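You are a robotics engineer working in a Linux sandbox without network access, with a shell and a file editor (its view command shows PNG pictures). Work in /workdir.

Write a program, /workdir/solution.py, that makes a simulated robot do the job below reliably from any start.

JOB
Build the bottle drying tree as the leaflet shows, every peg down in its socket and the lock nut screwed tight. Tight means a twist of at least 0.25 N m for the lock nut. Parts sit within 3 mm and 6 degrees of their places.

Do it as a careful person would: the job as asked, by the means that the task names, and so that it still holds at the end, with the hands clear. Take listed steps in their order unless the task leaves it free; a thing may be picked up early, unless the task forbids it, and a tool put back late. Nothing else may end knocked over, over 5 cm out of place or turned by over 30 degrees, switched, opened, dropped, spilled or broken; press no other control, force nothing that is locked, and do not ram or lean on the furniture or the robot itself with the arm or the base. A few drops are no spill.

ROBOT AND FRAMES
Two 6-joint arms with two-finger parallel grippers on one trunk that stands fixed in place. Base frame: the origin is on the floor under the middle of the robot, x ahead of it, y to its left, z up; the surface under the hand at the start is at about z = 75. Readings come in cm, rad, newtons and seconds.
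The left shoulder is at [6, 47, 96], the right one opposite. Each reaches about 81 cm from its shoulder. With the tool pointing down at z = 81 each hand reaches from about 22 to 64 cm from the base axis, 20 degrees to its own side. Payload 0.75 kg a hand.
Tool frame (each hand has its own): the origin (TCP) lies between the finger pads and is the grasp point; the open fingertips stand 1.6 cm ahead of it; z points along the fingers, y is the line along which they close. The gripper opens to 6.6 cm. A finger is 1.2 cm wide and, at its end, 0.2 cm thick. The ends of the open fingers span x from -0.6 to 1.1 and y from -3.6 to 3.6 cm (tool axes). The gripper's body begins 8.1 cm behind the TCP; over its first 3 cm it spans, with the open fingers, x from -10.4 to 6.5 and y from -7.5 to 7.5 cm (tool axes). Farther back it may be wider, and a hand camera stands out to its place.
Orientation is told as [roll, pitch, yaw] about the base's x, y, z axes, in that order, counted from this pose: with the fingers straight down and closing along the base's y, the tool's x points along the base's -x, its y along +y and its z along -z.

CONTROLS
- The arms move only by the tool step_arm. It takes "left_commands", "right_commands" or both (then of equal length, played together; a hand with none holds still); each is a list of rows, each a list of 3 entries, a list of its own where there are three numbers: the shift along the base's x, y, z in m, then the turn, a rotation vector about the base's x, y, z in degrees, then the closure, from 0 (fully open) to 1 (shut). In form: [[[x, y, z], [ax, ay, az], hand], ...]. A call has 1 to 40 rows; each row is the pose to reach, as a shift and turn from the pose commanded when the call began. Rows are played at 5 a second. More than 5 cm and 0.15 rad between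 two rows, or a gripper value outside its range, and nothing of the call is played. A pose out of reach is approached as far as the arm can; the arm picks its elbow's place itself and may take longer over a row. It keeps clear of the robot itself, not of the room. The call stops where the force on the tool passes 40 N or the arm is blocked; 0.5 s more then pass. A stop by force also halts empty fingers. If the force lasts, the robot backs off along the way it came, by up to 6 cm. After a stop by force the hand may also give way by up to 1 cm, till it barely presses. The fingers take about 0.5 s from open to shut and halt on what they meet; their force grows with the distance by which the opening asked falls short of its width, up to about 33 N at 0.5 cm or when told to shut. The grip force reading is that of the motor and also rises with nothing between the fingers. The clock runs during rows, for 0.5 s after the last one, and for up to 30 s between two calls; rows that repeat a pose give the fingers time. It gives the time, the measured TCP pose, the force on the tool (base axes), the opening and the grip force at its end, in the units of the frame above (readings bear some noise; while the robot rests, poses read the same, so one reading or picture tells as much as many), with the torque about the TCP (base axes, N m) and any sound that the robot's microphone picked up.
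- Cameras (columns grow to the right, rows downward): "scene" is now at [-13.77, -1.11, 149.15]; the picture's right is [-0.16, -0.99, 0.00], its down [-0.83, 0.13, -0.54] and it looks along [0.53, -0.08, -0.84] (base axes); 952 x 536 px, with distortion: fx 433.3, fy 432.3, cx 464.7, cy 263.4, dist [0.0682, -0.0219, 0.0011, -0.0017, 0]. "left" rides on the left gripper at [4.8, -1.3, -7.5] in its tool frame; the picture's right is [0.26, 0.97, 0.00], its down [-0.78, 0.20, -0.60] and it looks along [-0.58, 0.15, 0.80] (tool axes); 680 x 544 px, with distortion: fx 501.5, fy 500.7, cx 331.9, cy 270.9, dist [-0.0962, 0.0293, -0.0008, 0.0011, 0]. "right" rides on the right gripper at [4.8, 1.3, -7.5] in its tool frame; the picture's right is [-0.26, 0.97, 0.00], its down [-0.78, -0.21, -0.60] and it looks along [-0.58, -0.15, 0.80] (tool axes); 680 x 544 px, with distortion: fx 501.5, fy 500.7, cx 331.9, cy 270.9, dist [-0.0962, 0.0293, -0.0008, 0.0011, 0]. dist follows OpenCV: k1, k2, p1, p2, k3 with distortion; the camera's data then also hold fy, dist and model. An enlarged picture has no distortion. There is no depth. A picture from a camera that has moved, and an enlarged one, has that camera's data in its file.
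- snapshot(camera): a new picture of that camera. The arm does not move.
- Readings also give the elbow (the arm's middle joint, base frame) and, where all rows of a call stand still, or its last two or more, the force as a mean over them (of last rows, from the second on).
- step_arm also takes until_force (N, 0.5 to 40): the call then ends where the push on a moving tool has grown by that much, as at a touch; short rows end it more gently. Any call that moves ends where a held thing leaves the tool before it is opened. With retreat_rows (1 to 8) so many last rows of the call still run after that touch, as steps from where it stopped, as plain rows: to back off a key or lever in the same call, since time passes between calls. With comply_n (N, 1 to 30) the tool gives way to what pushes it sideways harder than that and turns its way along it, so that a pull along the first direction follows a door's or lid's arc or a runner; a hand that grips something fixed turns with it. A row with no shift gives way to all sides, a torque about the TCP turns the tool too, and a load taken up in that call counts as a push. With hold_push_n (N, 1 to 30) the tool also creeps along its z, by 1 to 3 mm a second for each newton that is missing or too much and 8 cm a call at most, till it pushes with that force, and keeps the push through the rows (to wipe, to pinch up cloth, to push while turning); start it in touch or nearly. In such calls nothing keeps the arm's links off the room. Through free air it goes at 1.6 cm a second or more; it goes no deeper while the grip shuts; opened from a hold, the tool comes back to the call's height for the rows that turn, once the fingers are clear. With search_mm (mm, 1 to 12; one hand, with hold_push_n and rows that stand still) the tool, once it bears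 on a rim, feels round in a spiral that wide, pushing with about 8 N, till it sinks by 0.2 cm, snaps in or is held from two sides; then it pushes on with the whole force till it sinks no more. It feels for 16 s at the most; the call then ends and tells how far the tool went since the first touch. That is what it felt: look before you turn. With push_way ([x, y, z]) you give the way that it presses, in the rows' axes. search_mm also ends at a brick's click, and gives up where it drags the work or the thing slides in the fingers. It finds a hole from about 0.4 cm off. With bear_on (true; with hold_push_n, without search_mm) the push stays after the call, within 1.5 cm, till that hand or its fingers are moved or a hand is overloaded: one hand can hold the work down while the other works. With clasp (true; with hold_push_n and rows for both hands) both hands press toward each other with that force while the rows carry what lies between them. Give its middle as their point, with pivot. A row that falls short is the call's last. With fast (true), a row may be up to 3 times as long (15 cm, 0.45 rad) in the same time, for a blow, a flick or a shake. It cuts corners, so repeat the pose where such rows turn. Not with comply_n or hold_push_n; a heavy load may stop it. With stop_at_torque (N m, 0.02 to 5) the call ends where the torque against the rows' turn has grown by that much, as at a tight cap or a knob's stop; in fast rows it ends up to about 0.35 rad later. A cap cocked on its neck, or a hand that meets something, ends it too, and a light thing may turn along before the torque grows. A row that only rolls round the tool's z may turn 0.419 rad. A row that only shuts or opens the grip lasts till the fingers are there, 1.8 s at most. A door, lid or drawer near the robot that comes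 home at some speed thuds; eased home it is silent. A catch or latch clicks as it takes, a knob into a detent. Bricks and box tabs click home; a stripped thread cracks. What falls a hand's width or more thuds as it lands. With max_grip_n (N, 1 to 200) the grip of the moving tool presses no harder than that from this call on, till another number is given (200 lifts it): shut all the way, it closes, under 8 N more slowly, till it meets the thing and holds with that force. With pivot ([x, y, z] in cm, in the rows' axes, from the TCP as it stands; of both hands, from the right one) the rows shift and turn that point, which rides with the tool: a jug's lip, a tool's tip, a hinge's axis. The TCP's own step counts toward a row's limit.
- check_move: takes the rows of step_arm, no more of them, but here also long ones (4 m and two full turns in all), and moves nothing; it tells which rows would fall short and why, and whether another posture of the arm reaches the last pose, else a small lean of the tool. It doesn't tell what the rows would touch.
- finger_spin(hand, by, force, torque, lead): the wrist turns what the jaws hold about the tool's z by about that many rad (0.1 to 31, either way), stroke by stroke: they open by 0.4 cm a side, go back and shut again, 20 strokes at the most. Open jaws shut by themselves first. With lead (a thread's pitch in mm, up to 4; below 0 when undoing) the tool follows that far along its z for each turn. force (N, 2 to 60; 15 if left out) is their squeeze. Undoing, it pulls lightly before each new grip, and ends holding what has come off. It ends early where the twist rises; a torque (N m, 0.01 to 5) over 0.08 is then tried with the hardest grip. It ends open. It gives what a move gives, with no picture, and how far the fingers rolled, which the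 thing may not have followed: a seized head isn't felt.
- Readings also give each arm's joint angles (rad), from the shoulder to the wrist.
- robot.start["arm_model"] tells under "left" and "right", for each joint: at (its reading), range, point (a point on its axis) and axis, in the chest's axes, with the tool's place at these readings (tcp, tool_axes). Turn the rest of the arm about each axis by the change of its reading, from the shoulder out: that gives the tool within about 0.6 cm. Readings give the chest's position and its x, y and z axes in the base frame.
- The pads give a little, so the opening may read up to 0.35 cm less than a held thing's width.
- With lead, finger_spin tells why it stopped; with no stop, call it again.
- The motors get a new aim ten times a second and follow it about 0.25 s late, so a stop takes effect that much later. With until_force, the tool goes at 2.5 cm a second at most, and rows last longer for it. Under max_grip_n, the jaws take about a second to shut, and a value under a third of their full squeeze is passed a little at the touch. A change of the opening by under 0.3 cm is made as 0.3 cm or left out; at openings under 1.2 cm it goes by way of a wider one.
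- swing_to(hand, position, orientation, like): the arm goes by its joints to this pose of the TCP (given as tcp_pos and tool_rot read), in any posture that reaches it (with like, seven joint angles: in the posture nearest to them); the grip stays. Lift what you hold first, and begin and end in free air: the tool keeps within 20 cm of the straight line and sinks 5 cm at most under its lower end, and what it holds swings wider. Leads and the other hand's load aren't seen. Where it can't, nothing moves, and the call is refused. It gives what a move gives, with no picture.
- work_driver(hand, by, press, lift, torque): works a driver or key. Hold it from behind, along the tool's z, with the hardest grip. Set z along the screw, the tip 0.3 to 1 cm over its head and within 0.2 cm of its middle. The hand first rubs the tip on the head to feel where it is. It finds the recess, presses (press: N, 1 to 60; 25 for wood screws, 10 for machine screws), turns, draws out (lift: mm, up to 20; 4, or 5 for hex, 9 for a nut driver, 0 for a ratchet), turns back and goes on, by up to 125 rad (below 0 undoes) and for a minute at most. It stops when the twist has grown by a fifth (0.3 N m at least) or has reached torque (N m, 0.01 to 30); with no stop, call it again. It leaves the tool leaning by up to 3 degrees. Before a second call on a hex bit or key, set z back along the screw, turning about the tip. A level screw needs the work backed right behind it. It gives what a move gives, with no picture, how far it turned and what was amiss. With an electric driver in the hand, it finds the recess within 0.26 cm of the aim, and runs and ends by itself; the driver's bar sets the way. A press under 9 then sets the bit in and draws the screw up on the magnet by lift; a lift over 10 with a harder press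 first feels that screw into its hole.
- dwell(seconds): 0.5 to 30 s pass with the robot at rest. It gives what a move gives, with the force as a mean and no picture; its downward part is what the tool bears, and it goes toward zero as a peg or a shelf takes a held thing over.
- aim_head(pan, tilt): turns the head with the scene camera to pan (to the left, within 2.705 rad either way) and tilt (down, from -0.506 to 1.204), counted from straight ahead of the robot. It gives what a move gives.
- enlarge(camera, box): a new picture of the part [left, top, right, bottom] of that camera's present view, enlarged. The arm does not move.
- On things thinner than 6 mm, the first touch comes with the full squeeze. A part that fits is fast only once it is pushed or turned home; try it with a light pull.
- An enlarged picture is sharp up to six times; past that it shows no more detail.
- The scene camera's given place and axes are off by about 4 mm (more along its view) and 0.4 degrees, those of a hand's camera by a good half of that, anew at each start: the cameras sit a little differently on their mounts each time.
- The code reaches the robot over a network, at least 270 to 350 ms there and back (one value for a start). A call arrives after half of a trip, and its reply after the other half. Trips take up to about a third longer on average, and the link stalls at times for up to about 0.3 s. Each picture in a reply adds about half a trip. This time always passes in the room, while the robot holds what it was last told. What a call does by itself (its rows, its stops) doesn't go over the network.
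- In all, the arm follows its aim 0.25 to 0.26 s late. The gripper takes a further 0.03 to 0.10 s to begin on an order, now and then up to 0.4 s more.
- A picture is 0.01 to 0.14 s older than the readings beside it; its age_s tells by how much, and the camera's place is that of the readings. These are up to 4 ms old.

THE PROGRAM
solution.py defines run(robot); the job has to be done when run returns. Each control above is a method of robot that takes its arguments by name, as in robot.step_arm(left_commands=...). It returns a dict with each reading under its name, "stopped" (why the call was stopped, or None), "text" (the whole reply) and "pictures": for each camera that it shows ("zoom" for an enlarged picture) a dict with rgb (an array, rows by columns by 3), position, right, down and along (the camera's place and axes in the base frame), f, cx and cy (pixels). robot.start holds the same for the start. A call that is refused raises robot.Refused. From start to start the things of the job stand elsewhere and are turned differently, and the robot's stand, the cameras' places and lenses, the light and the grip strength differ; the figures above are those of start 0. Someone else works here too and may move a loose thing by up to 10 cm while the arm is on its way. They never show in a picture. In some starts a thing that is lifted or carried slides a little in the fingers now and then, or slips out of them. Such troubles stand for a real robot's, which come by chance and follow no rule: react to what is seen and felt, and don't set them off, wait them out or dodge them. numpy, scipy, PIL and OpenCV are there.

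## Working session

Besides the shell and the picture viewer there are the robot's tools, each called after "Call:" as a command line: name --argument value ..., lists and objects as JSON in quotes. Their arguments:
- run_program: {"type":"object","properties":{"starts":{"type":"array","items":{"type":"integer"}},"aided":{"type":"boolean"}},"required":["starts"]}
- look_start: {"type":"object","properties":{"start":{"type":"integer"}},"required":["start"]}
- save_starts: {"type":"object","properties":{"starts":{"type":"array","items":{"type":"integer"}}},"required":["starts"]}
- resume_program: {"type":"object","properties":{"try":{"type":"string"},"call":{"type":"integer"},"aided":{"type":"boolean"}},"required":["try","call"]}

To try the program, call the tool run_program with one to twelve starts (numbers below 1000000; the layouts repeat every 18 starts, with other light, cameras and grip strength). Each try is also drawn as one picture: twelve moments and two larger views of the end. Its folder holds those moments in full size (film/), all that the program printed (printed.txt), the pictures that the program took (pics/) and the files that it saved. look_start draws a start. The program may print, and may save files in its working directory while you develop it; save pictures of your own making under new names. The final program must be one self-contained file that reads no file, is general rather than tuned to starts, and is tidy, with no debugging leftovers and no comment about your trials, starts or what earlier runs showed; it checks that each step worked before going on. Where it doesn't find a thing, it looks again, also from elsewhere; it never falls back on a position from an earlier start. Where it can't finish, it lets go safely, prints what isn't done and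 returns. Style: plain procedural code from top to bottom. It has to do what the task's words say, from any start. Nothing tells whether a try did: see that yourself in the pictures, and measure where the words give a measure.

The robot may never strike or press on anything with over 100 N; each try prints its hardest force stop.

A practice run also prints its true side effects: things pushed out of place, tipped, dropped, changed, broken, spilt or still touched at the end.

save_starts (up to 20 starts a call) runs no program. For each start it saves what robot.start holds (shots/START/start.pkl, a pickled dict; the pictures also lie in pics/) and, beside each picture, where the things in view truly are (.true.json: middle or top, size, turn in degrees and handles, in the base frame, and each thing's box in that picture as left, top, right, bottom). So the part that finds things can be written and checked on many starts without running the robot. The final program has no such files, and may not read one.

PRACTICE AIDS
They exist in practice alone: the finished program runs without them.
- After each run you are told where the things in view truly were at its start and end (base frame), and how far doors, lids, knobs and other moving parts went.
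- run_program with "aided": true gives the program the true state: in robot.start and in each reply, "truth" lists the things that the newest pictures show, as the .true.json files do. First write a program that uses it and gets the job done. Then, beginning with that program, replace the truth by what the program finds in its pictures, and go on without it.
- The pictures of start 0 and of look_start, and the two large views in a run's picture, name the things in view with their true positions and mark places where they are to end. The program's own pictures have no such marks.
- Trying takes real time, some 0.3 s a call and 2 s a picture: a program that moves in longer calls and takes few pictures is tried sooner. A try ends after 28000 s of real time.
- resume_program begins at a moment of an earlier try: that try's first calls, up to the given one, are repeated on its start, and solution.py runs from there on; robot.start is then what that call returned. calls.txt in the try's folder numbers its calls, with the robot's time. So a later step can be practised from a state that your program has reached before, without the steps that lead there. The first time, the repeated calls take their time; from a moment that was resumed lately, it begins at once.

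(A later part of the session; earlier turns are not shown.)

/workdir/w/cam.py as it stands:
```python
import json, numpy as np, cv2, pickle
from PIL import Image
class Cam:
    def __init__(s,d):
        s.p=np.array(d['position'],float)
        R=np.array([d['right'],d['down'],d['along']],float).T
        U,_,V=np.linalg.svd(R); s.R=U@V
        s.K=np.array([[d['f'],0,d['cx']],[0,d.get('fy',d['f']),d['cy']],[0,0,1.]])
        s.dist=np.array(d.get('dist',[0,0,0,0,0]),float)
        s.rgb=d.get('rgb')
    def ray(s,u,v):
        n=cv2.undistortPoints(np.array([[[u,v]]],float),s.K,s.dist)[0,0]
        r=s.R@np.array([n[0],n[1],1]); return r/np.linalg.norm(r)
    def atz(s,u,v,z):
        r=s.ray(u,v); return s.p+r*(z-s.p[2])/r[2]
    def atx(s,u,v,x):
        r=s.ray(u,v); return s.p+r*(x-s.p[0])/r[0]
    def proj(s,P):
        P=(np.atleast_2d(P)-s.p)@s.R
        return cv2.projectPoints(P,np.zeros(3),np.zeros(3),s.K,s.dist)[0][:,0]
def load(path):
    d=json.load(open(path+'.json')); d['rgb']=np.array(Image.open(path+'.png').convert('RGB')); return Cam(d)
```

```bash
cd /workdir; cat src/10_shapes.py; cat src/20_vision.py
```

```text
# ---------------------------------------------------------------- the parts' shapes
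# A shape holds edge samples (point, tangent and, on a tube's outline, its signed radius),
# convex solids (as planes) that hide what lies behind them, and balls to keep the hands off.

SIZE = dict(hub_r=2.0, hub_h=4.6, ring_r=1.89, ring_h=2.0, hole=1.03,
            lean=35 * DEG, mouth_out=4.0, mouth_up=2.91, socket_len=2.7, socket_r=0.95, bore_r=0.63,
            peg_r=0.6, tray_r=11.15, rim=0.4, rim_h=1.85, floor_h=0.4, collar_r=2.6, collar_h=1.6,
            post=1.0, post_h=21.25, bevel=0.25, stud_r=0.47, stud_h=23.1,
            nut_r=2.26, nut_h=3.0, neck_r=1.7, neck_h=1.65, nut_bevel=0.28)
PEG_LENGTH = {"long": 11.5, "short": 8.0}
FACES = 14


def circle(centre, axis, radius, count):
    turn = np.arange(count) * 2 * np.pi / count
    flat = np.c_[np.cos(turn), np.sin(turn), np.zeros(count)]
    return centre + radius * flat @ turn_onto(Z, axis).T


def hull(points):
    """The planes of the points' convex hull, padded to a common count."""
    planes = np.unique(ConvexHull(points).equations.round(5), axis=0)
    return planes[np.minimum(np.arange(FACES + 2), len(planes) - 1)]


def line_edges(a, b, step, radius=0.0):
    count = max(2, round(norm(np.subtract(b, a)) / step))
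    share = (np.arange(count)[:, None] + 0.5) / count
    return np.c_[a + share * np.subtract(b, a), np.tile([*unit(np.subtract(b, a)), radius, step], (count, 1))]


def loop_edges(corners, step):
    return np.vstack([line_edges(a, b, step) for a, b in zip(corners, np.roll(corners, 1, 0))])


def circle_edges(centre, axis, radius, step):
    points = circle(centre, axis, radius, round(2 * np.pi * radius / step))
    return np.c_[points, unit(np.cross(axis, points - centre)), np.tile([0, step], (len(points), 1))]


def make_shape(edges=(), solids=(), balls=()):
    return {"edges": np.vstack([np.zeros((0, 8)), *edges]),
            "solids": np.reshape(solids, (-1, FACES + 2, 4)),
            "balls": np.vstack([np.zeros((0, 4)), *balls])}


def join(*shapes):
    return {key: np.concatenate([shape[key] for shape in shapes]) for key in shapes[0]}


def moved(shape, pose):
    edges, solids, balls = (shape[key].copy() for key in ("edges", "solids", "balls"))
    edges[:, :3], edges[:, 3:6] = place(pose, edges[:, :3]), edges[:, 3:6] @ pose[:3, :3].T
    solids[..., :3] = solids[..., :3] @ pose[:3, :3].T
    solids[..., 3] -= solids[..., :3] @ pose[:3, 3]
    balls[:, :3] = place(pose, balls[:, :3])
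    return {"edges": edges, "solids": solids, "balls": balls}


def tube(low, high, radius, step=0.25, ends=(True, True)):
    """An upright cylinder between two heights."""
    edges = [line_edges(low * Z, high * Z, step, side * radius) for side in (-1, 1)]
    edges += [circle_edges(z * Z, Z, radius, step) for z, shown in zip((low, high), ends) if shown]
    solid = hull(np.vstack([circle(z * Z, Z, radius, FACES) for z in (low, high)]))
    ball = min(radius, 0.6, (high - low) / 2)
    heights = np.linspace(low + ball, high - ball, max(2, round((high - low) / 0.7)))
    rings = [circle(z * Z, Z, radius - ball, max(1, round(8 * (radius - ball)))) for z in heights]
    return make_shape(edges, [solid], [np.c_[ring, np.full(len(ring), ball)] for ring in rings])


def square(half, z):
    return np.array([[half, half, z], [-half, half, z], [-half, -half, z], [half, -half, z]])


def sleeve(radius, height):
    """A spacer ring or a hub's body; the origin is in the middle of its underside."""
    holes = [loop_edges(square(SIZE["hole"], z), 0.15) for z in (0, height)]
    return join(tube(0, height, radius), make_shape(holes))


def socket_pose(colour, index):
    """A socket's mouth on its hub, with z pointing out of it."""
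    turn = spin(Z * (index * 90 + (45 if colour == "green" else 0)) * DEG)
    return turn @ frame([SIZE["mouth_out"], 0, SIZE["mouth_up"]], rot(Y * SIZE["lean"]))


def hub_shape(colour):
    socket = join(tube(-SIZE["socket_len"], 0, SIZE["socket_r"], 0.2),
                  make_shape([circle_edges(0 * Z, Z, SIZE["bore_r"], 0.15)]))
    return join(sleeve(SIZE["hub_r"], SIZE["hub_h"]), *[moved(socket, socket_pose(colour, i)) for i in range(4)])


def ring_shape():
    return sleeve(SIZE["ring_r"], SIZE["ring_h"])


def peg_shape(length):
    """A peg; the origin is in the middle of its lower end."""
    return tube(0.1, length - 0.1, SIZE["peg_r"], 0.25)


def nut_shape():
    top, neck, radius, bevel = (SIZE[key] for key in ("nut_h", "neck_h", "nut_r", "nut_bevel"))
    return join(tube(0, neck, SIZE["neck_r"], ends=(True, False)), tube(neck, top - bevel, radius),
                make_shape([circle_edges(top * Z, Z, radius - bevel, 0.25)]))


def base_shape():
    """The tray with its square post; the origin is in the middle of its underside."""
    radius, rim, half, top, bevel = (SIZE[key] for key in ("tray_r", "rim_h", "post", "post_h", "bevel"))
    foot, shoulder, crown = square(half, SIZE["collar_h"]), square(half, top), square(half - bevel, top + bevel)
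    edges = [circle_edges(z * Z, Z, r, 0.7) for z, r in ((0, radius), (rim, radius), (rim, radius - SIZE["rim"]))]
    edges += [line_edges(a, b, 0.35) for a, b in zip(foot, shoulder)]
    edges += [loop_edges(foot, 0.25), loop_edges(shoulder, 0.15)]
    wall = np.c_[circle((rim - 0.4) * Z, Z, radius - 0.3, 90), np.full(90, 0.4)]
    post = np.c_[np.linspace(SIZE["collar_h"] * Z, (top - 1) * Z, 24), np.full(24, 1.4 * half)]
    floor = hull(np.vstack([circle(z * Z, Z, radius, FACES) for z in (0, SIZE["floor_h"])]))
    return join(make_shape(edges, [floor, hull(np.vstack([foot, shoulder, crown]))], [wall, post]),
                tube(SIZE["floor_h"], SIZE["collar_h"], SIZE["collar_r"], 0.3),
                tube(top + bevel, SIZE["stud_h"], SIZE["stud_r"], 0.2, (False, True)))


def box_corners(xs, ys, zs):
    return np.array([[x, y, z] for x in xs for y in ys for z in zs], float)


def gripper_blocks(hand, width):
    """The corners of the gripper's convex blocks in its tool frame; the fingers come first."""
    blocks = []
    for side in (-1, 1):
        tip = box_corners((-0.6, 0.6), side * (width / 2 + np.array([0, 0.2])), [1.6])
        heel = box_corners((-3.0, 2.7), side * (width / 2 + np.array([0.5, 2.6])), [-4.9, -7.5])
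        blocks.append(np.vstack([tip, heel]))
    lens = 1.3 * SIDE[hand]
    return blocks + [box_corners((-3.0, 2.7), (-7.5, 7.5), (-7.4, -10.5)),
                     box_corners((-4.3, 1.8), (-2.5, 2.5), (-8.1, -22)),
                     box_corners((-11.8, -4), (-2.2, 2.2), (-9, -13.8)),
                     box_corners((2.7, 5.9), (lens - 1, lens + 1), (-6.7, -8.9))]


# ---------------------------------------------------------------- fitting shapes to pictures
# A view is a picture with its camera's pose; a thing is a shape with its pose. Each has a
# "doubt": the covariance of its pose's twist, or None where the pose is to stay as it is.

def doubt(shift, turn, axes=np.eye(3)):
    """A pose's covariance from its errors along (cm) and about (degrees) the given axes."""
    both = np.kron(np.eye(2), axes[:3, :3])
    return both @ np.diag(np.r_[np.ones(3) * shift, np.ones(3) * turn * DEG] ** 2) @ both.T


def told_pose(picture):
    left, _, right = np.linalg.svd(np.array([picture["right"], picture["down"], picture["along"]]).T)
    return frame(picture["position"], left @ right)


def make_view(picture, pose):
    rgb = np.asarray(picture["rgb"])
    return {"rgb": rgb, "soft": cv2.GaussianBlur(rgb.astype(np.float32), (0, 0), 0.9),
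            "focal": np.array([picture["f"], picture.get("fy", picture["f"])]),
            "centre": np.array([picture["cx"], picture["cy"]]),
            "dist": np.array(picture.get("dist", np.zeros(5)), float),
            "pose": pose, "doubt": None, "screens": make_shape()["solids"]}


def project(view, points):
    """The points' pixels and depths."""
    local = place(inv(view["pose"]), np.atleast_2d(points))
    depth = np.maximum(local[:, 2], 1e-3)
    x, y = np.clip(local[:, :2] / depth[:, None], -1.8, 1.8).T
    k1, k2, p1, p2, k3 = view["dist"]
    r2 = x * x + y * y
    gain = 1 + k1 * r2 + k2 * r2 ** 2 + k3 * r2 ** 3
    bent = np.c_[x * gain + 2 * p1 * x * y + p2 * (r2 + 2 * x * x), y * gain + 2 * p2 * x * y + p1 * (r2 + 2 * y * y)]
    return bent * view["focal"] + view["centre"], depth


def sight_line(view, pixel):
    matrix = np.array([[view["focal"][0], 0, view["centre"][0]], [0, view["focal"][1], view["centre"][1]], Z])
    flat = cv2.undistortPoints(np.array([[pixel]], float), matrix, view["dist"])[0, 0]
    return view["pose"][:3, :3] @ unit([*flat, 1])


def at_height(view, pixel, z):
    eye, way = view["pose"][:3, 3], sight_line(view, pixel)
    return eye + way * (z - eye[2]) / way[2]


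def inside(view, pixels, border=4):
    return np.all((pixels > border) & (pixels < np.array(view["rgb"].shape[1::-1]) - 1 - border), axis=-1)


def hidden(points, eye, solids):
    """Which points have a solid between them and the eye."""
    shut = np.zeros(len(points), bool)
    for planes in solids:
        near = points @ planes[:, :3].T + planes[:, 3] + 0.02
        far = eye @ planes[:, :3].T + planes[:, 3] + 0.02
        cross = near / np.where(np.abs(near - far) < 1e-9, 1e-9, near - far)
        enter = np.where(near > far, cross, 0).max(1, initial=0)
        leave = np.where(near <= far, cross, 1).min(1, initial=1)
        shut |= enter < leave
    return shut


def outline(view, thing, keep=slice(None)):
    """The thing's edge samples in the view: points, pixels, normals, depths and lengths in pixels."""
    edges, pose = thing["shape"]["edges"][keep], thing["pose"]
    points, along, radius = place(pose, edges[:, :3]), edges[:, 3:6] @ pose[:3, :3].T, edges[:, 6:7]
    to_eye = view["pose"][:3, 3] - points
    to_eye -= along * np.sum(to_eye * along, 1, keepdims=True)
    reach = np.linalg.norm(to_eye, axis=1, keepdims=True) + 1e-9
    cosine = np.minimum(np.abs(radius) / reach, 1)
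    points = points + (np.abs(radius) * cosine * to_eye + radius * np.sqrt(1 - cosine ** 2) * np.cross(along, to_eye)) / reach
    pixels, depth = project(view, points)
    run = (project(view, points + 0.01 * along)[0] - pixels) * 100
    length = np.linalg.norm(run, axis=1) + 1e-9
    return points, pixels, run[:, ::-1] * [1, -1] / length[:, None], depth, length * edges[:, 7]


def shown(view, thing, things):
    """The numbers of the thing's edge samples that the view shows."""
    points, pixels, _, depth, _ = outline(view, thing)
    keep = np.flatnonzero(inside(view, pixels) & (depth > 2))
    solids = [view["screens"]] + [moved(other["shape"], other["pose"])["solids"] for other in things]
    return keep[~hidden(points[keep], view["pose"][:3, 3], np.concatenate(solids))]


def sample(image, pixels):
    pixels = pixels.astype(np.float32)
    return cv2.remap(image, pixels[..., 0], pixels[..., 1], cv2.INTER_LINEAR, borderMode=cv2.BORDER_REPLICATE)


def seek_edges(view, pixels, normals, spread):
    """For each sample: how far along its normal the likeliest edge lies, and how clear it is (0 to 1)."""
    half = int(2.5 * spread) + 3
    steps = np.arange(-half, half + 1.0)
    line = pixels[:, None] + steps[:, None] * normals[:, None]
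    across = (normals[:, ::-1] * [1.5, -1.5])[:, None]
    middle, before, after = (sample(view["soft"], line + side * across) for side in (0, -1, 1))
    light = cv2.blur(middle.mean(2), (9, 1))[:, 1:-1] + 25
    profile = (middle + before + after) / 3
    slope = np.linalg.norm(profile[:, 2:] - profile[:, :-2], axis=2) / light
    slant = np.linalg.norm(after - before, axis=2)[:, 1:-1] / light
    centre, left, right = slope[:, 1:-1], slope[:, :-2], slope[:, 2:]
    clear = np.clip(centre - 0.8 * slant[:, 1:-1] - 0.03, 0, None)
    clear = np.where((centre >= left) & (centre > right), clear / (clear + 0.1), 0)
    best = np.argmax(clear * np.exp(-0.5 * (steps[2:-2] / spread) ** 2), axis=1)
    at = np.arange(len(best)), best
    shift = 0.5 * (right[at] - left[at]) / np.maximum(2 * centre[at] - left[at] - right[at], 1e-6)
    return steps[2:-2][best] + np.clip(shift, -0.5, 0.5), clear[at]


def fit(views, things, spreads=(6, 4, 3, 2, 1.5, 1.2), others=()):
    """Moves the poses of the views and things, within their doubts, till the edges meet.

    Others only hide. Each thing gets its "match" (the share of its shown edges that were met), the
    length "seen" of these edges in pixels, and its "left" doubt."""
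    free = [item for item in (*things, *views) if item["doubt"] is not None]
    slot = {id(item): slice(6 * i, 6 * i + 6) for i, item in enumerate(free)}
    for item in free:
        item.setdefault("prior", item["pose"])
    for turn, spread in enumerate(spreads):
        if turn % 3 == 0:
            keeps = [(view, thing, shown(view, thing, (*things, *others))) for view in views for thing in things]
        rows, gaps, weights, owners = [np.zeros((0, 6 * len(free)))], [np.zeros(0)], [np.zeros(0)], []
        for view, thing, keep in keeps:
            if len(keep) == 0:
                continue
            points, pixels, normals, depth, length = outline(view, thing, keep)
            gap, clear = seek_edges(view, pixels, normals, spread)
            pull = np.c_[normals * view["focal"], -np.sum(normals * (pixels - view["centre"]), 1)] / depth[:, None]
            pull = pull @ view["pose"][:3, :3].T
            row = np.zeros((len(keep), 6 * len(free)))
            for item, sign in ((thing, 1), (view, -1)):
                if id(item) in slot:
                    row[:, slot[id(item)]] = sign * np.c_[pull, np.cross(points - item["pose"][:3, 3], pull)]
            rows.append(row)
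            gaps.append(gap)
            weights.append(clear * np.minimum(length / 10, 1))
            owners.append((thing, length, clear, gap))
        rows, gaps, weights = np.vstack(rows), np.concatenate(gaps), np.concatenate(weights)
        stiff, back = np.zeros((6 * len(free),) * 2), np.zeros(6 * len(free))
        for item in free:
            stiff[slot[id(item)], slot[id(item)]] = np.linalg.inv(item["doubt"])
            back[slot[id(item)]] = twist_to(item["pose"], item["prior"])
        step = np.zeros(len(back))
        for _ in range(4):
            trust = weights / (1 + ((gaps - rows @ step) / (0.6 * spread)) ** 2) ** 2 / (0.5 * spread) ** 2
            total = stiff + rows.T @ (rows * trust[:, None])
            step = np.linalg.solve(total, stiff @ back + rows.T @ (gaps * trust))
        for item in free:
            item["pose"] = nudge(item["pose"], step[slot[id(item)]])
    left = np.linalg.inv(total)
    for item in free:
        item["left"] = left[slot[id(item)], slot[id(item)]]
        del item["prior"]
    for thing in things:
        mine = [owner[1:] for owner in owners if owner[0] is thing]
        thing["seen"] = sum(length.sum() for length, _, _ in mine)
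        met = sum(length @ (np.minimum(clear * 2, 1) * (np.abs(gap) < 1.8)) for length, clear, gap in mine)
        thing["match"] = met / max(thing["seen"], 1)


def edge_maps(view):
    """For eight directions of an edge's normal, how much each pixel looks like such an edge."""
    if "maps" not in view:
        light = cv2.blur(view["soft"].mean(2), (9, 9))[..., None] + 25
        du, dv = (cv2.Sobel(view["soft"], -1, *order, scale=0.25) / light for order in ((1, 0), (0, 1)))
        uu, uv, vv = (du * du).sum(2), (du * dv).sum(2), (dv * dv).sum(2)
        maps = []
        for turn in np.arange(8) * np.pi / 8:
            c, s = np.float32(np.cos(turn)), np.float32(np.sin(turn))
            across = np.sqrt(np.maximum(c * c * uu + 2 * c * s * uv + s * s * vv, 0))
            along = np.sqrt(np.maximum(uu + vv - across ** 2, 0))
            maps.append(cv2.GaussianBlur((across - 1.5 * along).clip(-0.1, None) / (across + along + 0.15), (0, 0), 1.5))
        view["maps"] = np.array(maps)
    return view["maps"]


def slide(view, thing, reach, others=()):
    """The best score of the thing's outline when slid up to reach pixels over the view, and its pose there."""
    keep = shown(view, thing, (thing, *others))
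    if len(keep) < 8:
        return -1.0, thing["pose"]
    points, pixels, normals, depth, length = outline(view, thing, keep[::len(keep) // 250 + 1])
    reach = int(reach)
    maps = np.pad(edge_maps(view), ((0, 0), (reach, reach), (reach, reach))) if reach else edge_maps(view)
    bins = np.round(np.arctan2(normals[:, 1], normals[:, 0]) * 8 / np.pi).astype(int) % 8
    scores = np.zeros((2 * reach + 1, 2 * reach + 1), np.float32)
    for (u, v), way, weight in zip(np.round(pixels).astype(int), bins, length / length.sum()):
        scores += np.float32(weight) * maps[way, v:v + 2 * reach + 1, u:u + 2 * reach + 1]
    shift = np.array(np.unravel_index(scores.argmax(), scores.shape))[::-1] - reach
    middle = pixels.mean(0)
    swing = turn_onto(sight_line(view, middle), sight_line(view, middle + shift))
    arm = points.mean(0) - view["pose"][:3, 3]
    return float(scores.max()), frame(swing @ arm - arm) @ thing["pose"]
```

```bash
cd /workdir; cat w/lib0.py; cat w/dev.py; cat w/e3.py
```

```text
import numpy as np, time, pickle, cv2
from scipy.spatial.transform import Rotation as Rot
np.set_printoptions(precision=2,suppress=True,linewidth=200)
R0=np.diag([-1.,1,-1])
def rpy2R(r): return Rot.from_euler('xyz',r).as_matrix()@R0
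def R2rpy(R): return Rot.from_matrix(R@R0).as_euler('xyz')
def rv(v): return Rot.from_rotvec(v).as_matrix()
def lg(R): return Rot.from_matrix(R).as_rotvec()
def Rz(a): return rv([0,0,a])
def Ry(a): return rv([0,a,0])
def toolR(az,tilt,roll=0):
    return Rz(np.radians(az))@Ry(np.radians(180-tilt))@Rz(np.radians(roll))
S={}
def pose(r,h): return np.array(r[h+'_tcp_pos']),rpy2R(r[h+'_tool_rot'])
def init(robot):
    S['robot']=robot; S['r']=robot.start
    for h in ('left','right'):
        S[h]=list(pose(robot.start,h))+[0.0]
def swing(h,p,R):
    r=S['robot'].swing_to(hand=h,position=list(map(float,p)),orientation=list(map(float,R2rpy(R))))
    S[h][0]=np.array(p,float);S[h][1]=R;S['r']=r
    return r
def move(h,p=None,R=None,g=None,step=3.,n=None,hold=0,**kw):
    p0,R_0,g0=S[h]
    p=p0 if p is None else np.array(p,float); R=R_0 if R is None else R; g=g0 if g is None else g
    w=lg(R@R_0.T)
    if n is None: n=int(max(1,np.ceil(np.linalg.norm(p-p0)/step),np.ceil(np.linalg.norm(w)/0.14)))
    rows=[[list((p-p0)*k/n/100),list(np.degrees(w)*k/n),g] for k in list(range(1,n+1))+[n]*hold]
    r=S['robot'].step_arm(**{h+'_commands':rows},**kw)
    S[h]=[p,R,g];S['r']=r
    if r['stopped']: print('STOP',r['stopped']); S[h][0],S[h][1]=pose(r,h)
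    return r
def show(h,tag=''):
    r=S['r'];p,R=pose(r,h)
    print(tag,'t',r['time_s'],'p',p,'err',p-S[h][0],'rot err',np.degrees(lg(R@S[h][1].T)),'F',r[h+'_force'],'w',r[h+'_grip_width'],r[h+'_gripper_force'])
SG={'left':-1.,'right':1.}
SH={'left':np.array([6,47,96.]),'right':np.array([6,-47,96.])}
L1=np.hypot(30,6); A1=np.arctan2(6,30); L2=30.; L3=19.98
def fk(h,q):
    s=SG[h]; A=Rz(s*q[0])
    w=SH[h]+A@(Ry(q[1]+A1)@[0,0,L1]+Ry(q[1]+q[2])@[0,0,L2])
    R=A@Ry(q[1]+q[2])@Rz(s*q[3])@Ry(q[4])@Rz(s*q[5])
    return w+L3*R[:,2],R
def ik(h,p,R,near):
    s=SG[h]; w=p-L3*R[:,2]-SH[h]; d=np.linalg.norm(w)
    if d>L1+L2: return None
    q0=s*np.arctan2(w[1],w[0]); e=np.arccos((d*d-L1*L1-L2*L2)/(2*L1*L2))
    q1=np.arctan2(np.hypot(w[0],w[1]),w[2])-np.arctan2(L2*np.sin(e),L1+L2*np.cos(e))-A1; q2=e+A1
    M=(Rz(s*q0)@Ry(q1+q2)).T@R
    out=[]
    for f in (1,-1):
        b=f*np.arccos(np.clip(M[2,2],-1,1)); a=np.arctan2(f*M[1,2],f*M[0,2]); c=np.arctan2(f*M[2,1],-f*M[2,0])
        out.append(np.array([q0,q1,q2,s*a,b,s*c]))
    return min(out,key=lambda q:np.abs(q-near).sum())
def joints(r,h): return np.array(r[h+'_joint angles'])[[0,1,3,4,5,6]]
def keep(r): return {k:v for k,v in r.items() if k not in('pictures','text')}
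import glob,json,pickle,sys,time
from PIL import Image
for _f in sorted(glob.glob('/workdir/src/[0-9]*.py')): exec(compile(open(_f).read(),_f,'exec'))
np.set_printoptions(precision=2,suppress=True,linewidth=200)
def loadpic(path):
    d=json.load(open(path+'.json')); d['rgb']=np.array(Image.open(path+'.png').convert('RGB')); return d
def loadview(path):
    d=loadpic(path); return make_view(d,told_pose(d))
def overlay(view,things,others=(),sc=1,crop=False):
    im=cv2.resize(view['rgb'],None,fx=sc,fy=sc,interpolation=cv2.INTER_CUBIC); allp=[]
    for t in things:
        k=shown(view,t,(*things,*others))
        if len(k)==0: continue
        P,uv,n,d,l=outline(view,t,k); gap,cl=seek_edges(view,uv,n,1.2); allp.append(uv)
        for (u,v),g,c in zip(uv,gap,cl):
            cv2.circle(im,(int((u+.5)*sc*16-8),int((v+.5)*sc*16-8)),18,(0,255,0) if abs(g)<1.8 and c>.25 else (0,200,255),-1,cv2.LINE_AA,4)
    if crop and allp:
        a=np.vstack(allp)*sc; lo=np.maximum(a.min(0)-25,0).astype(int); hi=(a.max(0)+25).astype(int); im=im[lo[1]:hi[1],lo[0]:hi[0]]
    return im
def sheet(ims,path,cols=3,cell=None):
    if cell:
        ims=[cv2.resize(i,None,fx=min(cell/i.shape[1],cell/i.shape[0]),fy=min(cell/i.shape[1],cell/i.shape[0]),interpolation=cv2.INTER_AREA) for i in ims]
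    w=max(i.shape[1] for i in ims);h=max(i.shape[0] for i in ims)
    M=np.zeros((h*((len(ims)+cols-1)//cols),w*cols,3),np.uint8)
    for k,i in enumerate(ims): M[k//cols*h:k//cols*h+i.shape[0],k%cols*w:k%cols*w+i.shape[1]]=i
    Image.fromarray(M).save(path)
def zoom(robot,c,name,P,half):
    P=np.array(P)-c['position']; d=P@c['along']; u=P@c['right']/d*c['f']+c['cx']; v=P@c['down']/d*c['f']+c['cy']; k=half/d*c['f']
    H,W=c['rgb'].shape[:2]
    return robot.enlarge(camera=name,box=[int(max(0,u-k*W/H)),int(max(0,v-k)),int(min(W,u+k*W/H)),int(min(H,v+k))])
def run(robot):
    init(robot); log=[]
    swing('right',[30,-55,105],toolR(0,0))
    robot.aim_head(pan=0.1,tilt=0.75)
    c=robot.snapshot(camera='scene')['pictures']['scene']
    ctr=np.array([32,14,108.]); v=ctr-c['position']; v[1]=0; v/=np.linalg.norm(v); z=np.array([0,-1.,0])
    for x,g in ((np.cross(z,v),0),(np.cross(z,v),0.82),(-v,0),(-v,0.82)):
        R=np.c_[x,np.cross(z,x),z]
        try: swing('left',ctr+[0,-9,0],R)
        except robot.Refused as e: print(e); continue
        move('left',g=g,hold=3)
        r=zoom(robot,c,'scene',ctr,14); log.append((keep(S['r']),r['pictures']['zoom']))
        r=robot.snapshot(camera='left')
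    swing('left',[30,55,105],toolR(0,0))
    h='right'
    for p,R in (([50,-30,90],toolR(20,0)),([52.5,-25.5,88],toolR(20,0)),([45,-34,84],toolR(28,45)),([45,-14,104],toolR(45,35)),([44,-14,97],toolR(45,45))):
        swing(h,p,R); r=robot.snapshot(camera=h); log.append((keep(S['r']),r['pictures'][h]))
    pickle.dump(log,open('log.pkl','wb'))
```

View /workdir/start0/pics/000_scene.png

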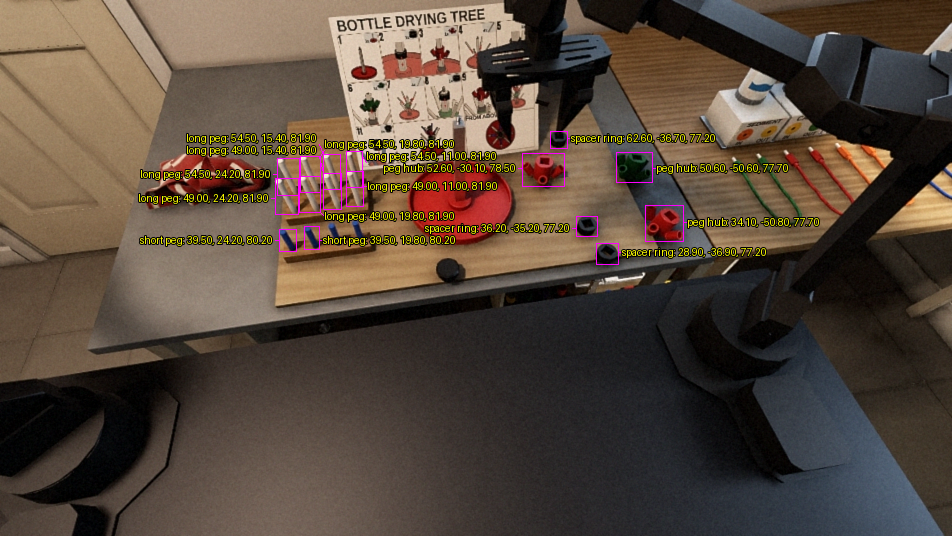

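```bash
cd /workdir; ls runs runs/*/pics | head -120; cat w/an4.py; cat shots/0/pics/000_scene.true.json | head -c 2500
```

```text
runs:
002_start1
003_start0
004_start0
005_start0
005_start1
005_start4
006_start0

runs/002_start1/pics:
000_left.json
000_left.png
000_right.json
000_right.png
000_scene.json
000_scene.png

runs/003_start0/pics:
000_left.json
000_left.png
000_right.json
000_right.png
000_scene.json
000_scene.png
002_scene.json
002_scene.png
003_zoom.json
003_zoom.png
004_zoom.json
004_zoom.png
005_zoom.json
005_zoom.png
006_zoom.json
006_zoom.png
007_zoom.json
007_zoom.png
008_zoom.json
008_zoom.png
009_zoom.json
009_zoom.png
010_zoom.json
010_zoom.png
011_zoom.json
011_zoom.png
012_zoom.json
012_zoom.png
013_zoom.json
013_zoom.png

runs/004_start0/pics:
000_left.json
000_left.png
000_right.json
000_right.png
000_scene.json
000_scene.png

runs/005_start0/pics:
000_left.json
000_left.png
000_right.json
000_right.png
000_scene.json
000_scene.png
005_scene.json
005_scene.png
006_zoom.json
006_zoom.png
008_right.json
008_right.png
012_right.json
012_right.png
015_right.json
015_right.png
032_right.json
032_right.png
035_right.json
035_right.png
039_right.json
039_right.png
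056_right.json
056_right.png
058_right.json
058_right.png
061_right.json
061_right.png
065_left.json
065_left.png
068_left.json
068_left.png
072_left.json
072_left.png
088_left.json
088_left.png
092_left.json
092_left.png
095_left.json
095_left.png
112_left.json
112_left.png
114_left.json
114_left.png

runs/005_start1/pics:
000_left.json
000_left.png
000_right.json
000_right.png
000_scene.json
000_scene.png
005_scene.json
005_scene.png
006_zoom.json
006_zoom.png
008_right.json
008_right.png
012_right.json
012_right.png
015_right.json
015_right.png
import sys; sys.path.insert(0,'w')
exec(open('w/lib0.py').read()); L1,A1,L2,L3=30.58,.1955,30.01,19.98
from cam import *
from scipy.optimize import least_squares
sift=cv2.SIFT_create(4000)
import os
if not os.path.exists('w/pnp.pkl'):
  out={}
  for s,px in ((0,47),(1,47),(4,47)):
    log=pickle.load(open(f'runs/005_start{s}/log.pkl','rb')); out[s]=[]
    ref=Cam(log[0][2]); g=cv2.cvtColor(ref.rgb,cv2.COLOR_RGB2GRAY); k0,d0=sift.detectAndCompute(g,None)
    uv0=np.array([k.pt for k in k0]); rays=np.array([ref.ray(*k.pt) for k in k0])
    P0=np.array([px+13.7,0,76.2]); n=np.cross([.5,0,.866],[0,1,0]); X=ref.p+rays*(((P0-ref.p)@n)/(rays@n))[:,None]
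    yc=-10.4 if s==0 else -5.4; ok=(np.abs(X[:,1]-yc)<20.5)&(X[:,2]>77)&(X[:,2]<102)
    for e in log[1:]:
        if not e[1].startswith('pic'): continue
        h=e[0]; c=Cam(e[5]); k1,d1=sift.detectAndCompute(cv2.cvtColor(c.rgb,cv2.COLOR_RGB2GRAY),None)
        m=[a for a,b in cv2.BFMatcher().knnMatch(d1,d0,k=2) if a.distance<.8*b.distance and ok[a.trainIdx]]
        O=X[[a.trainIdx for a in m]];U=np.array([k1[a.queryIdx].pt for a in m])
        okk,rvec,t,inl=cv2.solvePnPRansac(O,U,c.K,c.dist,reprojectionError=1.5,iterationsCount=2000); inl=inl[:,0][::3]
        p,R=pose(e[4],h); q=ik(h,p,R,joints(e[4],h))
        out[s].append((h,q,R.T@(c.p-p),R.T@c.R,ref.p,rays[[m[i].trainIdx for i in inl]],cv2.undistortPoints(U[inl][:,None],c.K,c.dist)[:,0]))
  pickle.dump(out,open('w/pnp.pkl','wb'))
out=pickle.load(open('w/pnp.pkl','rb'))
def grav(h,q):
    p,R=fk(h,q); w=p-L3*R[:,2]; A=Rz(SG[h]*q[0]); e=SH[h]+A@Ry(q[1]+A1)@[0,0,L1]; c=w+9*R[:,2]
    F=A@Ry(q[1]+q[2]); ax=[A[:,2],A[:,1],A[:,1],SG[h]*F[:,2],(F@Rz(SG[h]*q[3]))[:,1]]
    def tq(a,o,ms): return sum(m*np.cross(x-o,[0,0,-1])@a for m,x in ms)/100*9.81
    ms=[(1.0,c),(.6,(e+w)/2),(.8,(e+SH[h])/2)]
    return np.array([0,tq(ax[1],SH[h],ms),tq(ax[2],e,ms[:2]),tq(ax[3],w,ms[:1]),tq(ax[4],w,ms[:1]),0])
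for flex in (1e-6,.01):
  for s,D in out.items():
    G=[grav(d[0],d[1]) for d in D]
    def res(x,rep=False):
        o=[]; n=rv([0,x[1],x[2]])@np.cross([.5,0,.866],[0,1,0]); P0=np.array([60.7+x[0],-8,76.2])
        for (h,q,cp,cR,ep,rays,U),g in zip(D,G):
            y=x[9:27] if h=='left' else x[27:45]
            e=ep+x[3:6]; r=rays@rv(x[6:9]).T; X=e+r*(((P0-e)@n)/(r@n))[:,None]
            p,R=fk(h,q+y[:6]+y[6:12]*g); P=(X-p-R@(cp+y[12:15]))@(R@rv(y[15:18])@cR)
            o.append(((P[:,:2]/P[:,2:]-U)*500).ravel())
        if rep: return np.array([np.sqrt((a**2).mean()) for a in o])
        sg=np.r_[1,.03,.02,.4,.4,.4,.006,.006,.006,np.tile(np.r_[[.1]*6,[flex]*6,[.2]*3,[.004]*3],2)]
        return np.r_[np.concatenate(o)/3,x/sg]
    r=least_squares(res,np.zeros(45)); x=r.x
    print('flex',flex,'start',s,'rms px',res(x,True))
    for y in (x[9:27],x[27:45]): print('   off',np.degrees(y[:6]),'flex mrad/Nm',y[6:12]*1000,'mount',y[12:15],np.degrees(y[15:18]))
print(G[0],G[6])
{"time_s": 0.0, "things": [{"name": "spacer ring", "centre": [36.2, -35.2, 77.2], "size": [3.8, 3.8, 2.0], "yaw": -86.0, "tilt": 0, "foot_top_z": [76.2, 78.2], "box": [576, 216, 597, 236]}, {"name": "peg hub", "centre": [52.6, -30.1, 78.5], "size": [9.6, 9.6, 4.6], "yaw": -17.0, "tilt": 0, "foot_top_z": [76.2, 80.8], "box": [522, 153, 564, 186]}, {"name": "long peg", "centre": [49.0, 24.2, 81.9], "size": [1.2, 1.2, 11.5], "yaw": -90.0, "tilt": 0, "foot_top_z": [76.2, 87.7], "box": [275, 178, 298, 214]}, {"name": "long peg", "centre": [49.0, 19.8, 81.9], "size": [1.2, 1.2, 11.5], "yaw": -90.0, "tilt": 0, "foot_top_z": [76.2, 87.7], "box": [299, 176, 320, 212]}, {"name": "long peg", "centre": [49.0, 15.4, 81.9], "size": [1.2, 1.2, 11.5], "yaw": -90.0, "tilt": 0, "foot_top_z": [76.2, 87.7], "box": [323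, 173, 341, 209]}, {"name": "long peg", "centre": [49.0, 11.0, 81.9], "size": [1.2, 1.2, 11.5], "yaw": -90.0, "tilt": 0, "foot_top_z": [76.2, 87.7], "box": [346, 171, 363, 206]}, {"name": "spacer ring", "centre": [28.9, -36.9, 77.2], "size": [3.8, 3.8, 2.0], "yaw": -143.0, "tilt": 0, "foot_top_z": [76.2, 78.2], "box": [596, 243, 618, 264]}, {"name": "peg hub", "centre": [50.6, -50.6, 77.7], "size": [7.4, 7.4, 4.6], "yaw": -110.0, "tilt": 12, "foot_top_z": [74.5, 81.0], "box": [616, 152, 652, 182]}, {"name": "long peg", "centre": [54.5, 24.2, 81.9], "size": [1.2, 1.2, 11.5], "yaw": -90.0, "tilt": 0, "foot_top_z": [76.2, 87.7], "box": [277, 158, 299, 195]}, {"name": "long peg", "centre": [54.5, 19.8, 81.9], "size": [1.2, 1.2, 11.5], "yaw": -90.0, "tilt": 0, "foot_top_z": [76.2, 87.7], "box": [300, 156, 320, 192]}, {"name": "long peg", "centre": [54.5, 15.4, 81.9], "size": [1.2, 1.2, 11.5], "yaw": -90.0, "tilt": 0, "foot_top_z": [76.2, 87.7], "box": [323, 154, 340, 189]}, {"name": "long peg", "centre": [54.5, 11.0, 81.9], "size": [1.2, 1.2, 11.5], "yaw": -90.0, "tilt": 0, "foot_top_z": [76.2, 87.7], "box": [346, 151, 362, 187]}, {"name": "spacer ring", "centre": [62.6, -36.7, 77.2], "size": [3.8, 3.8, 2.0], "yaw": -103.0, "tilt": 0, "foot_top_z": [76.2, 78.2], "box": [550, 131, 567, 148]}, {"name": "peg hub", "centre": [34.1, -50.8, 77.7], "size": [9.6, 9.6, 4.6], "yaw": 116.0, "tilt": 13, "foot_top_z": [74.0, 81.4], "box": [645, 205, 683, 241]}, {"name": "short peg", "centre": [39.5, 24.2, 80.2], "size": [1.2, 1.2, 8.0], "yaw": -90.0, "tilt": 0, "foot_top_z": [76.2, 84.2], "box": [279, 229, 296, 251]}, {"name": "short peg", "centre": [39.5, 19.8, 80.2], "size": [1
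```

View /workdir/runs/005_start0/pics/006_zoom.png

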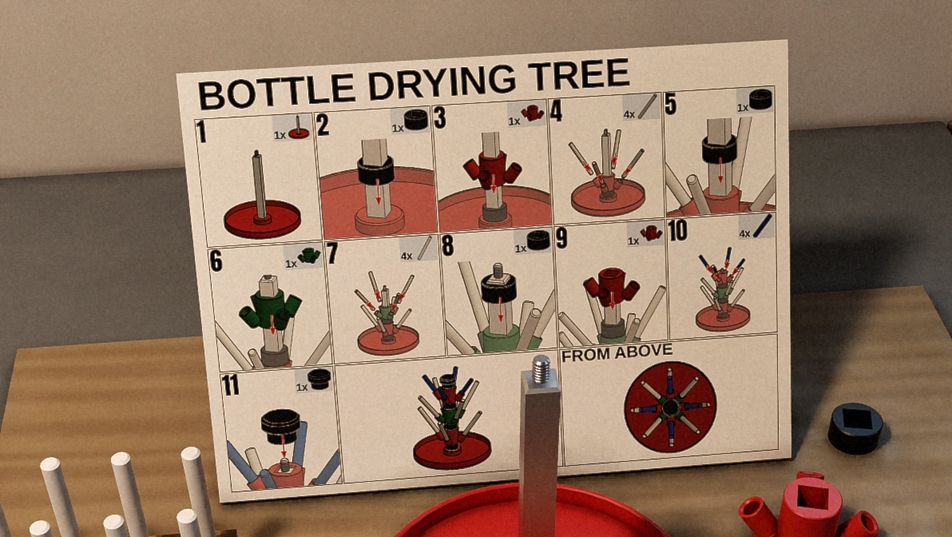

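```bash
cd /workdir; cat > w/t.py <<'E'
import pickle,numpy as np
for s in range(18):
    d=pickle.load(open(f'shots/{s}/start.pkl','rb'))
    print(s,d['left_tcp_pos'],d['right_tcp_pos'],d['chest position'],np.round(d['pictures']['scene']['position'],1),round(d['pictures']['scene']['f']))
print(d.keys()); print({k:(v if k!='rgb' else None) for k,v in d['pictures']['left'].items()})
print(d['arm_model']['left'])
E
python3 w/t.py; cat runs/006_start0/calls.txt | cut -c1-200 | head -30; cat runs/006_start0/pics/00[3-5]_zoom.json
```

```text
0 [34.75, 69.03, 99.1] [30.61, -17.84, 110.22] [0.01, -0.01, 96.02] [-13.8  -1.1 149.2] 433
1 [32.03, 15.11, 106.42] [32.78, -13.32, 99.85] [0.01, -0.0, 96.01] [-14.   -2.5 149.3] 413
2 [32.54, 71.92, 105.42] [37.52, -18.47, 102.24] [0.01, -0.01, 95.99] [-13.4  -2.7 150.1] 410
3 [35.56, 67.98, 99.09] [37.29, -18.88, 102.77] [-0.02, 0.0, 96.02] [-13.2  -3.2 150.7] 393
4 [34.36, 69.97, 106.37] [35.46, -22.22, 105.82] [0.01, -0.0, 96.0] [-13.3  -2.  149.9] 341
5 [32.14, 72.28, 104.5] [32.95, -12.86, 104.77] [-0.01, 0.01, 96.0] [-12.9  -2.6 150.9] 359
6 [33.57, 70.66, 102.51] [37.47, -18.47, 99.84] [-0.01, 0.01, 96.0] [-12.2  -1.2 151.4] 385
7 [32.7, 13.69, 106.12] [27.19, -10.1, 107.34] [-0.01, 0.04, 96.0] [-13.1  -2.1 150.3] 372
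8 [32.24, 72.13, 102.23] [40.27, -20.69, 99.8] [-0.01, 0.0, 96.0] [-12.9  -0.9 150.2] 370
9 [35.09, 22.81, 108.06] [34.99, -5.01, 99.6] [0.0, 0.0, 96.02] [-12.6   1.4 150.9] 423
10 [41.82, 76.51, 98.95] [30.98, -17.13, 106.5] [-0.01, -0.0, 96.0] [-13.4   0.8 149.5] 344
11 [36.96, 19.58, 99.87] [34.13, -9.4, 99.7] [0.01, -0.02, 96.0] [-1.310e+01 -1.000e-01  1.499e+02] 343
12 [30.25, 18.39, 112.87] [28.36, -6.09, 106.42] [0.0, 0.01, 96.0] [-12.6   0.8 150.8] 380
13 [32.13, 72.25, 102.25] [31.63, -15.95, 105.97] [0.01, 0.01, 96.0] [-13.2   0.8 149.8] 384
14 [32.22, 14.69, 105.39] [27.67, -8.68, 107.82] [0.0, 0.0, 96.0] [-12.6  -0.8 150.7] 354
15 [33.59, 11.31, 103.73] [25.97, -12.84, 108.09] [-0.01, -0.01, 96.0] [-13.6  -0.7 149.3] 438
16 [36.65, 66.27, 98.64] [28.67, -20.7, 112.37] [0.02, 0.01, 96.0] [-14.6  -2.6 148.7] 355
17 [33.22, 70.87, 98.91] [33.4, -11.69, 103.29] [0.0, -0.01, 96.0] [-13.2   1.4 149.9] 329
dict_keys(['stopped', 'text', 'time_s', 'left_tcp_pos', 'left_tool_rot', 'left_force', 'left_moment', 'left_grip_width', 'left_gripper_force', 'left_joint angles', 'left_elbow', 'right_tcp_pos', 'right_tool_rot', 'right_force', 'right_moment', 'right_grip_width', 'right_gripper_force', 'right_joint angles', 'right_elbow', 'chest position', 'chest axes', 'head pan, tilt', 'pictures', 'arm_model'])
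{'position': array([ 28.69,  69.69, 106.52]), 'right': array([-0.2591,  0.9658, -0.0142]), 'down': array([0.7905, 0.2205, 0.5715]), 'along': array([ 0.555 ,  0.1369, -0.8205]), 'f': 501.5, 'cx': 331.9, 'cy': 270.9, 'fy': 500.7, 'dist': array([-0.0962,  0.0293, -0.0008,  0.0011,  0.    ]), 'model': 'radial', 'age_s': 0.022, 'rgb': None}
{'at': [-0.71942, 0.0576, 0.0, 1.73957, -0.00052, 1.37968, -0.71838], 'range': [[-3.05433, 3.05433], [-1.81514, 1.22173], [0.0, 0.0], [0.03491, 3.10669], [-3.05433, 3.05433], [-1.8326, 2.19911], [-3.05433, 3.05433]], 'point': [[6.0, 47.0, -4.8], [6.0, 47.0, 0.0], [6.0, 47.0, 0.0], [11.77, 52.06, 29.61], [26.43, 64.9, 25.12], [33.76, 71.32, 22.88], [33.48, 71.08, 12.41]], 'axis': [[0.0, 0.0, -1.0], [-0.6589, 0.7522, 0.0], [0.0, 0.0, 0.0], [-0.6589, 0.7522, 0.0], [-0.733, -0.6421, 0.2244], [-0.6588, 0.7523, 0.0006], [0.0268, 0.0227, 0.9994]], 'slides': [False, False, False, False, False, False, False], 'tcp': [33.23, 70.86, 2.91], 'tool_axes': [[-0.9997, -0.0015, 0.0261], [-0.0021, 0.9997, -0.0227], [-0.026, -0.0227, -0.9994]]}
1 2.2 s swing_to
2 3.7 s aim_head
3 4.0 s snapshot
4 7.5 s swing_to
5 9.1 s step_arm
6 9.4 s enlarge
7 9.8 s snapshot
8 11.0 s swing_to
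9 13.0 s step_arm
10 13.3 s enlarge
11 13.8 s snapshot
12 16.1 s swing_to
13 18.1 s step_arm
14 18.5 s enlarge
15 18.9 s snapshot
16 20.1 s swing_to
17 22.1 s step_arm
18 22.4 s enlarge
19 22.9 s snapshot
20 26.3 s swing_to
21 28.2 s swing_to
22 28.6 s snapshot
23 30.0 s swing_to
24 30.3 s snapshot
25 34.3 s swing_to
26 34.6 s snapshot
27 38.4 s swing_to
28 38.7 s snapshot
29 40.5 s swing_to
30 40.8 s snapshotcat: 'runs/006_start0/pics/00[3-5]_zoom.json': No such file or directory
```

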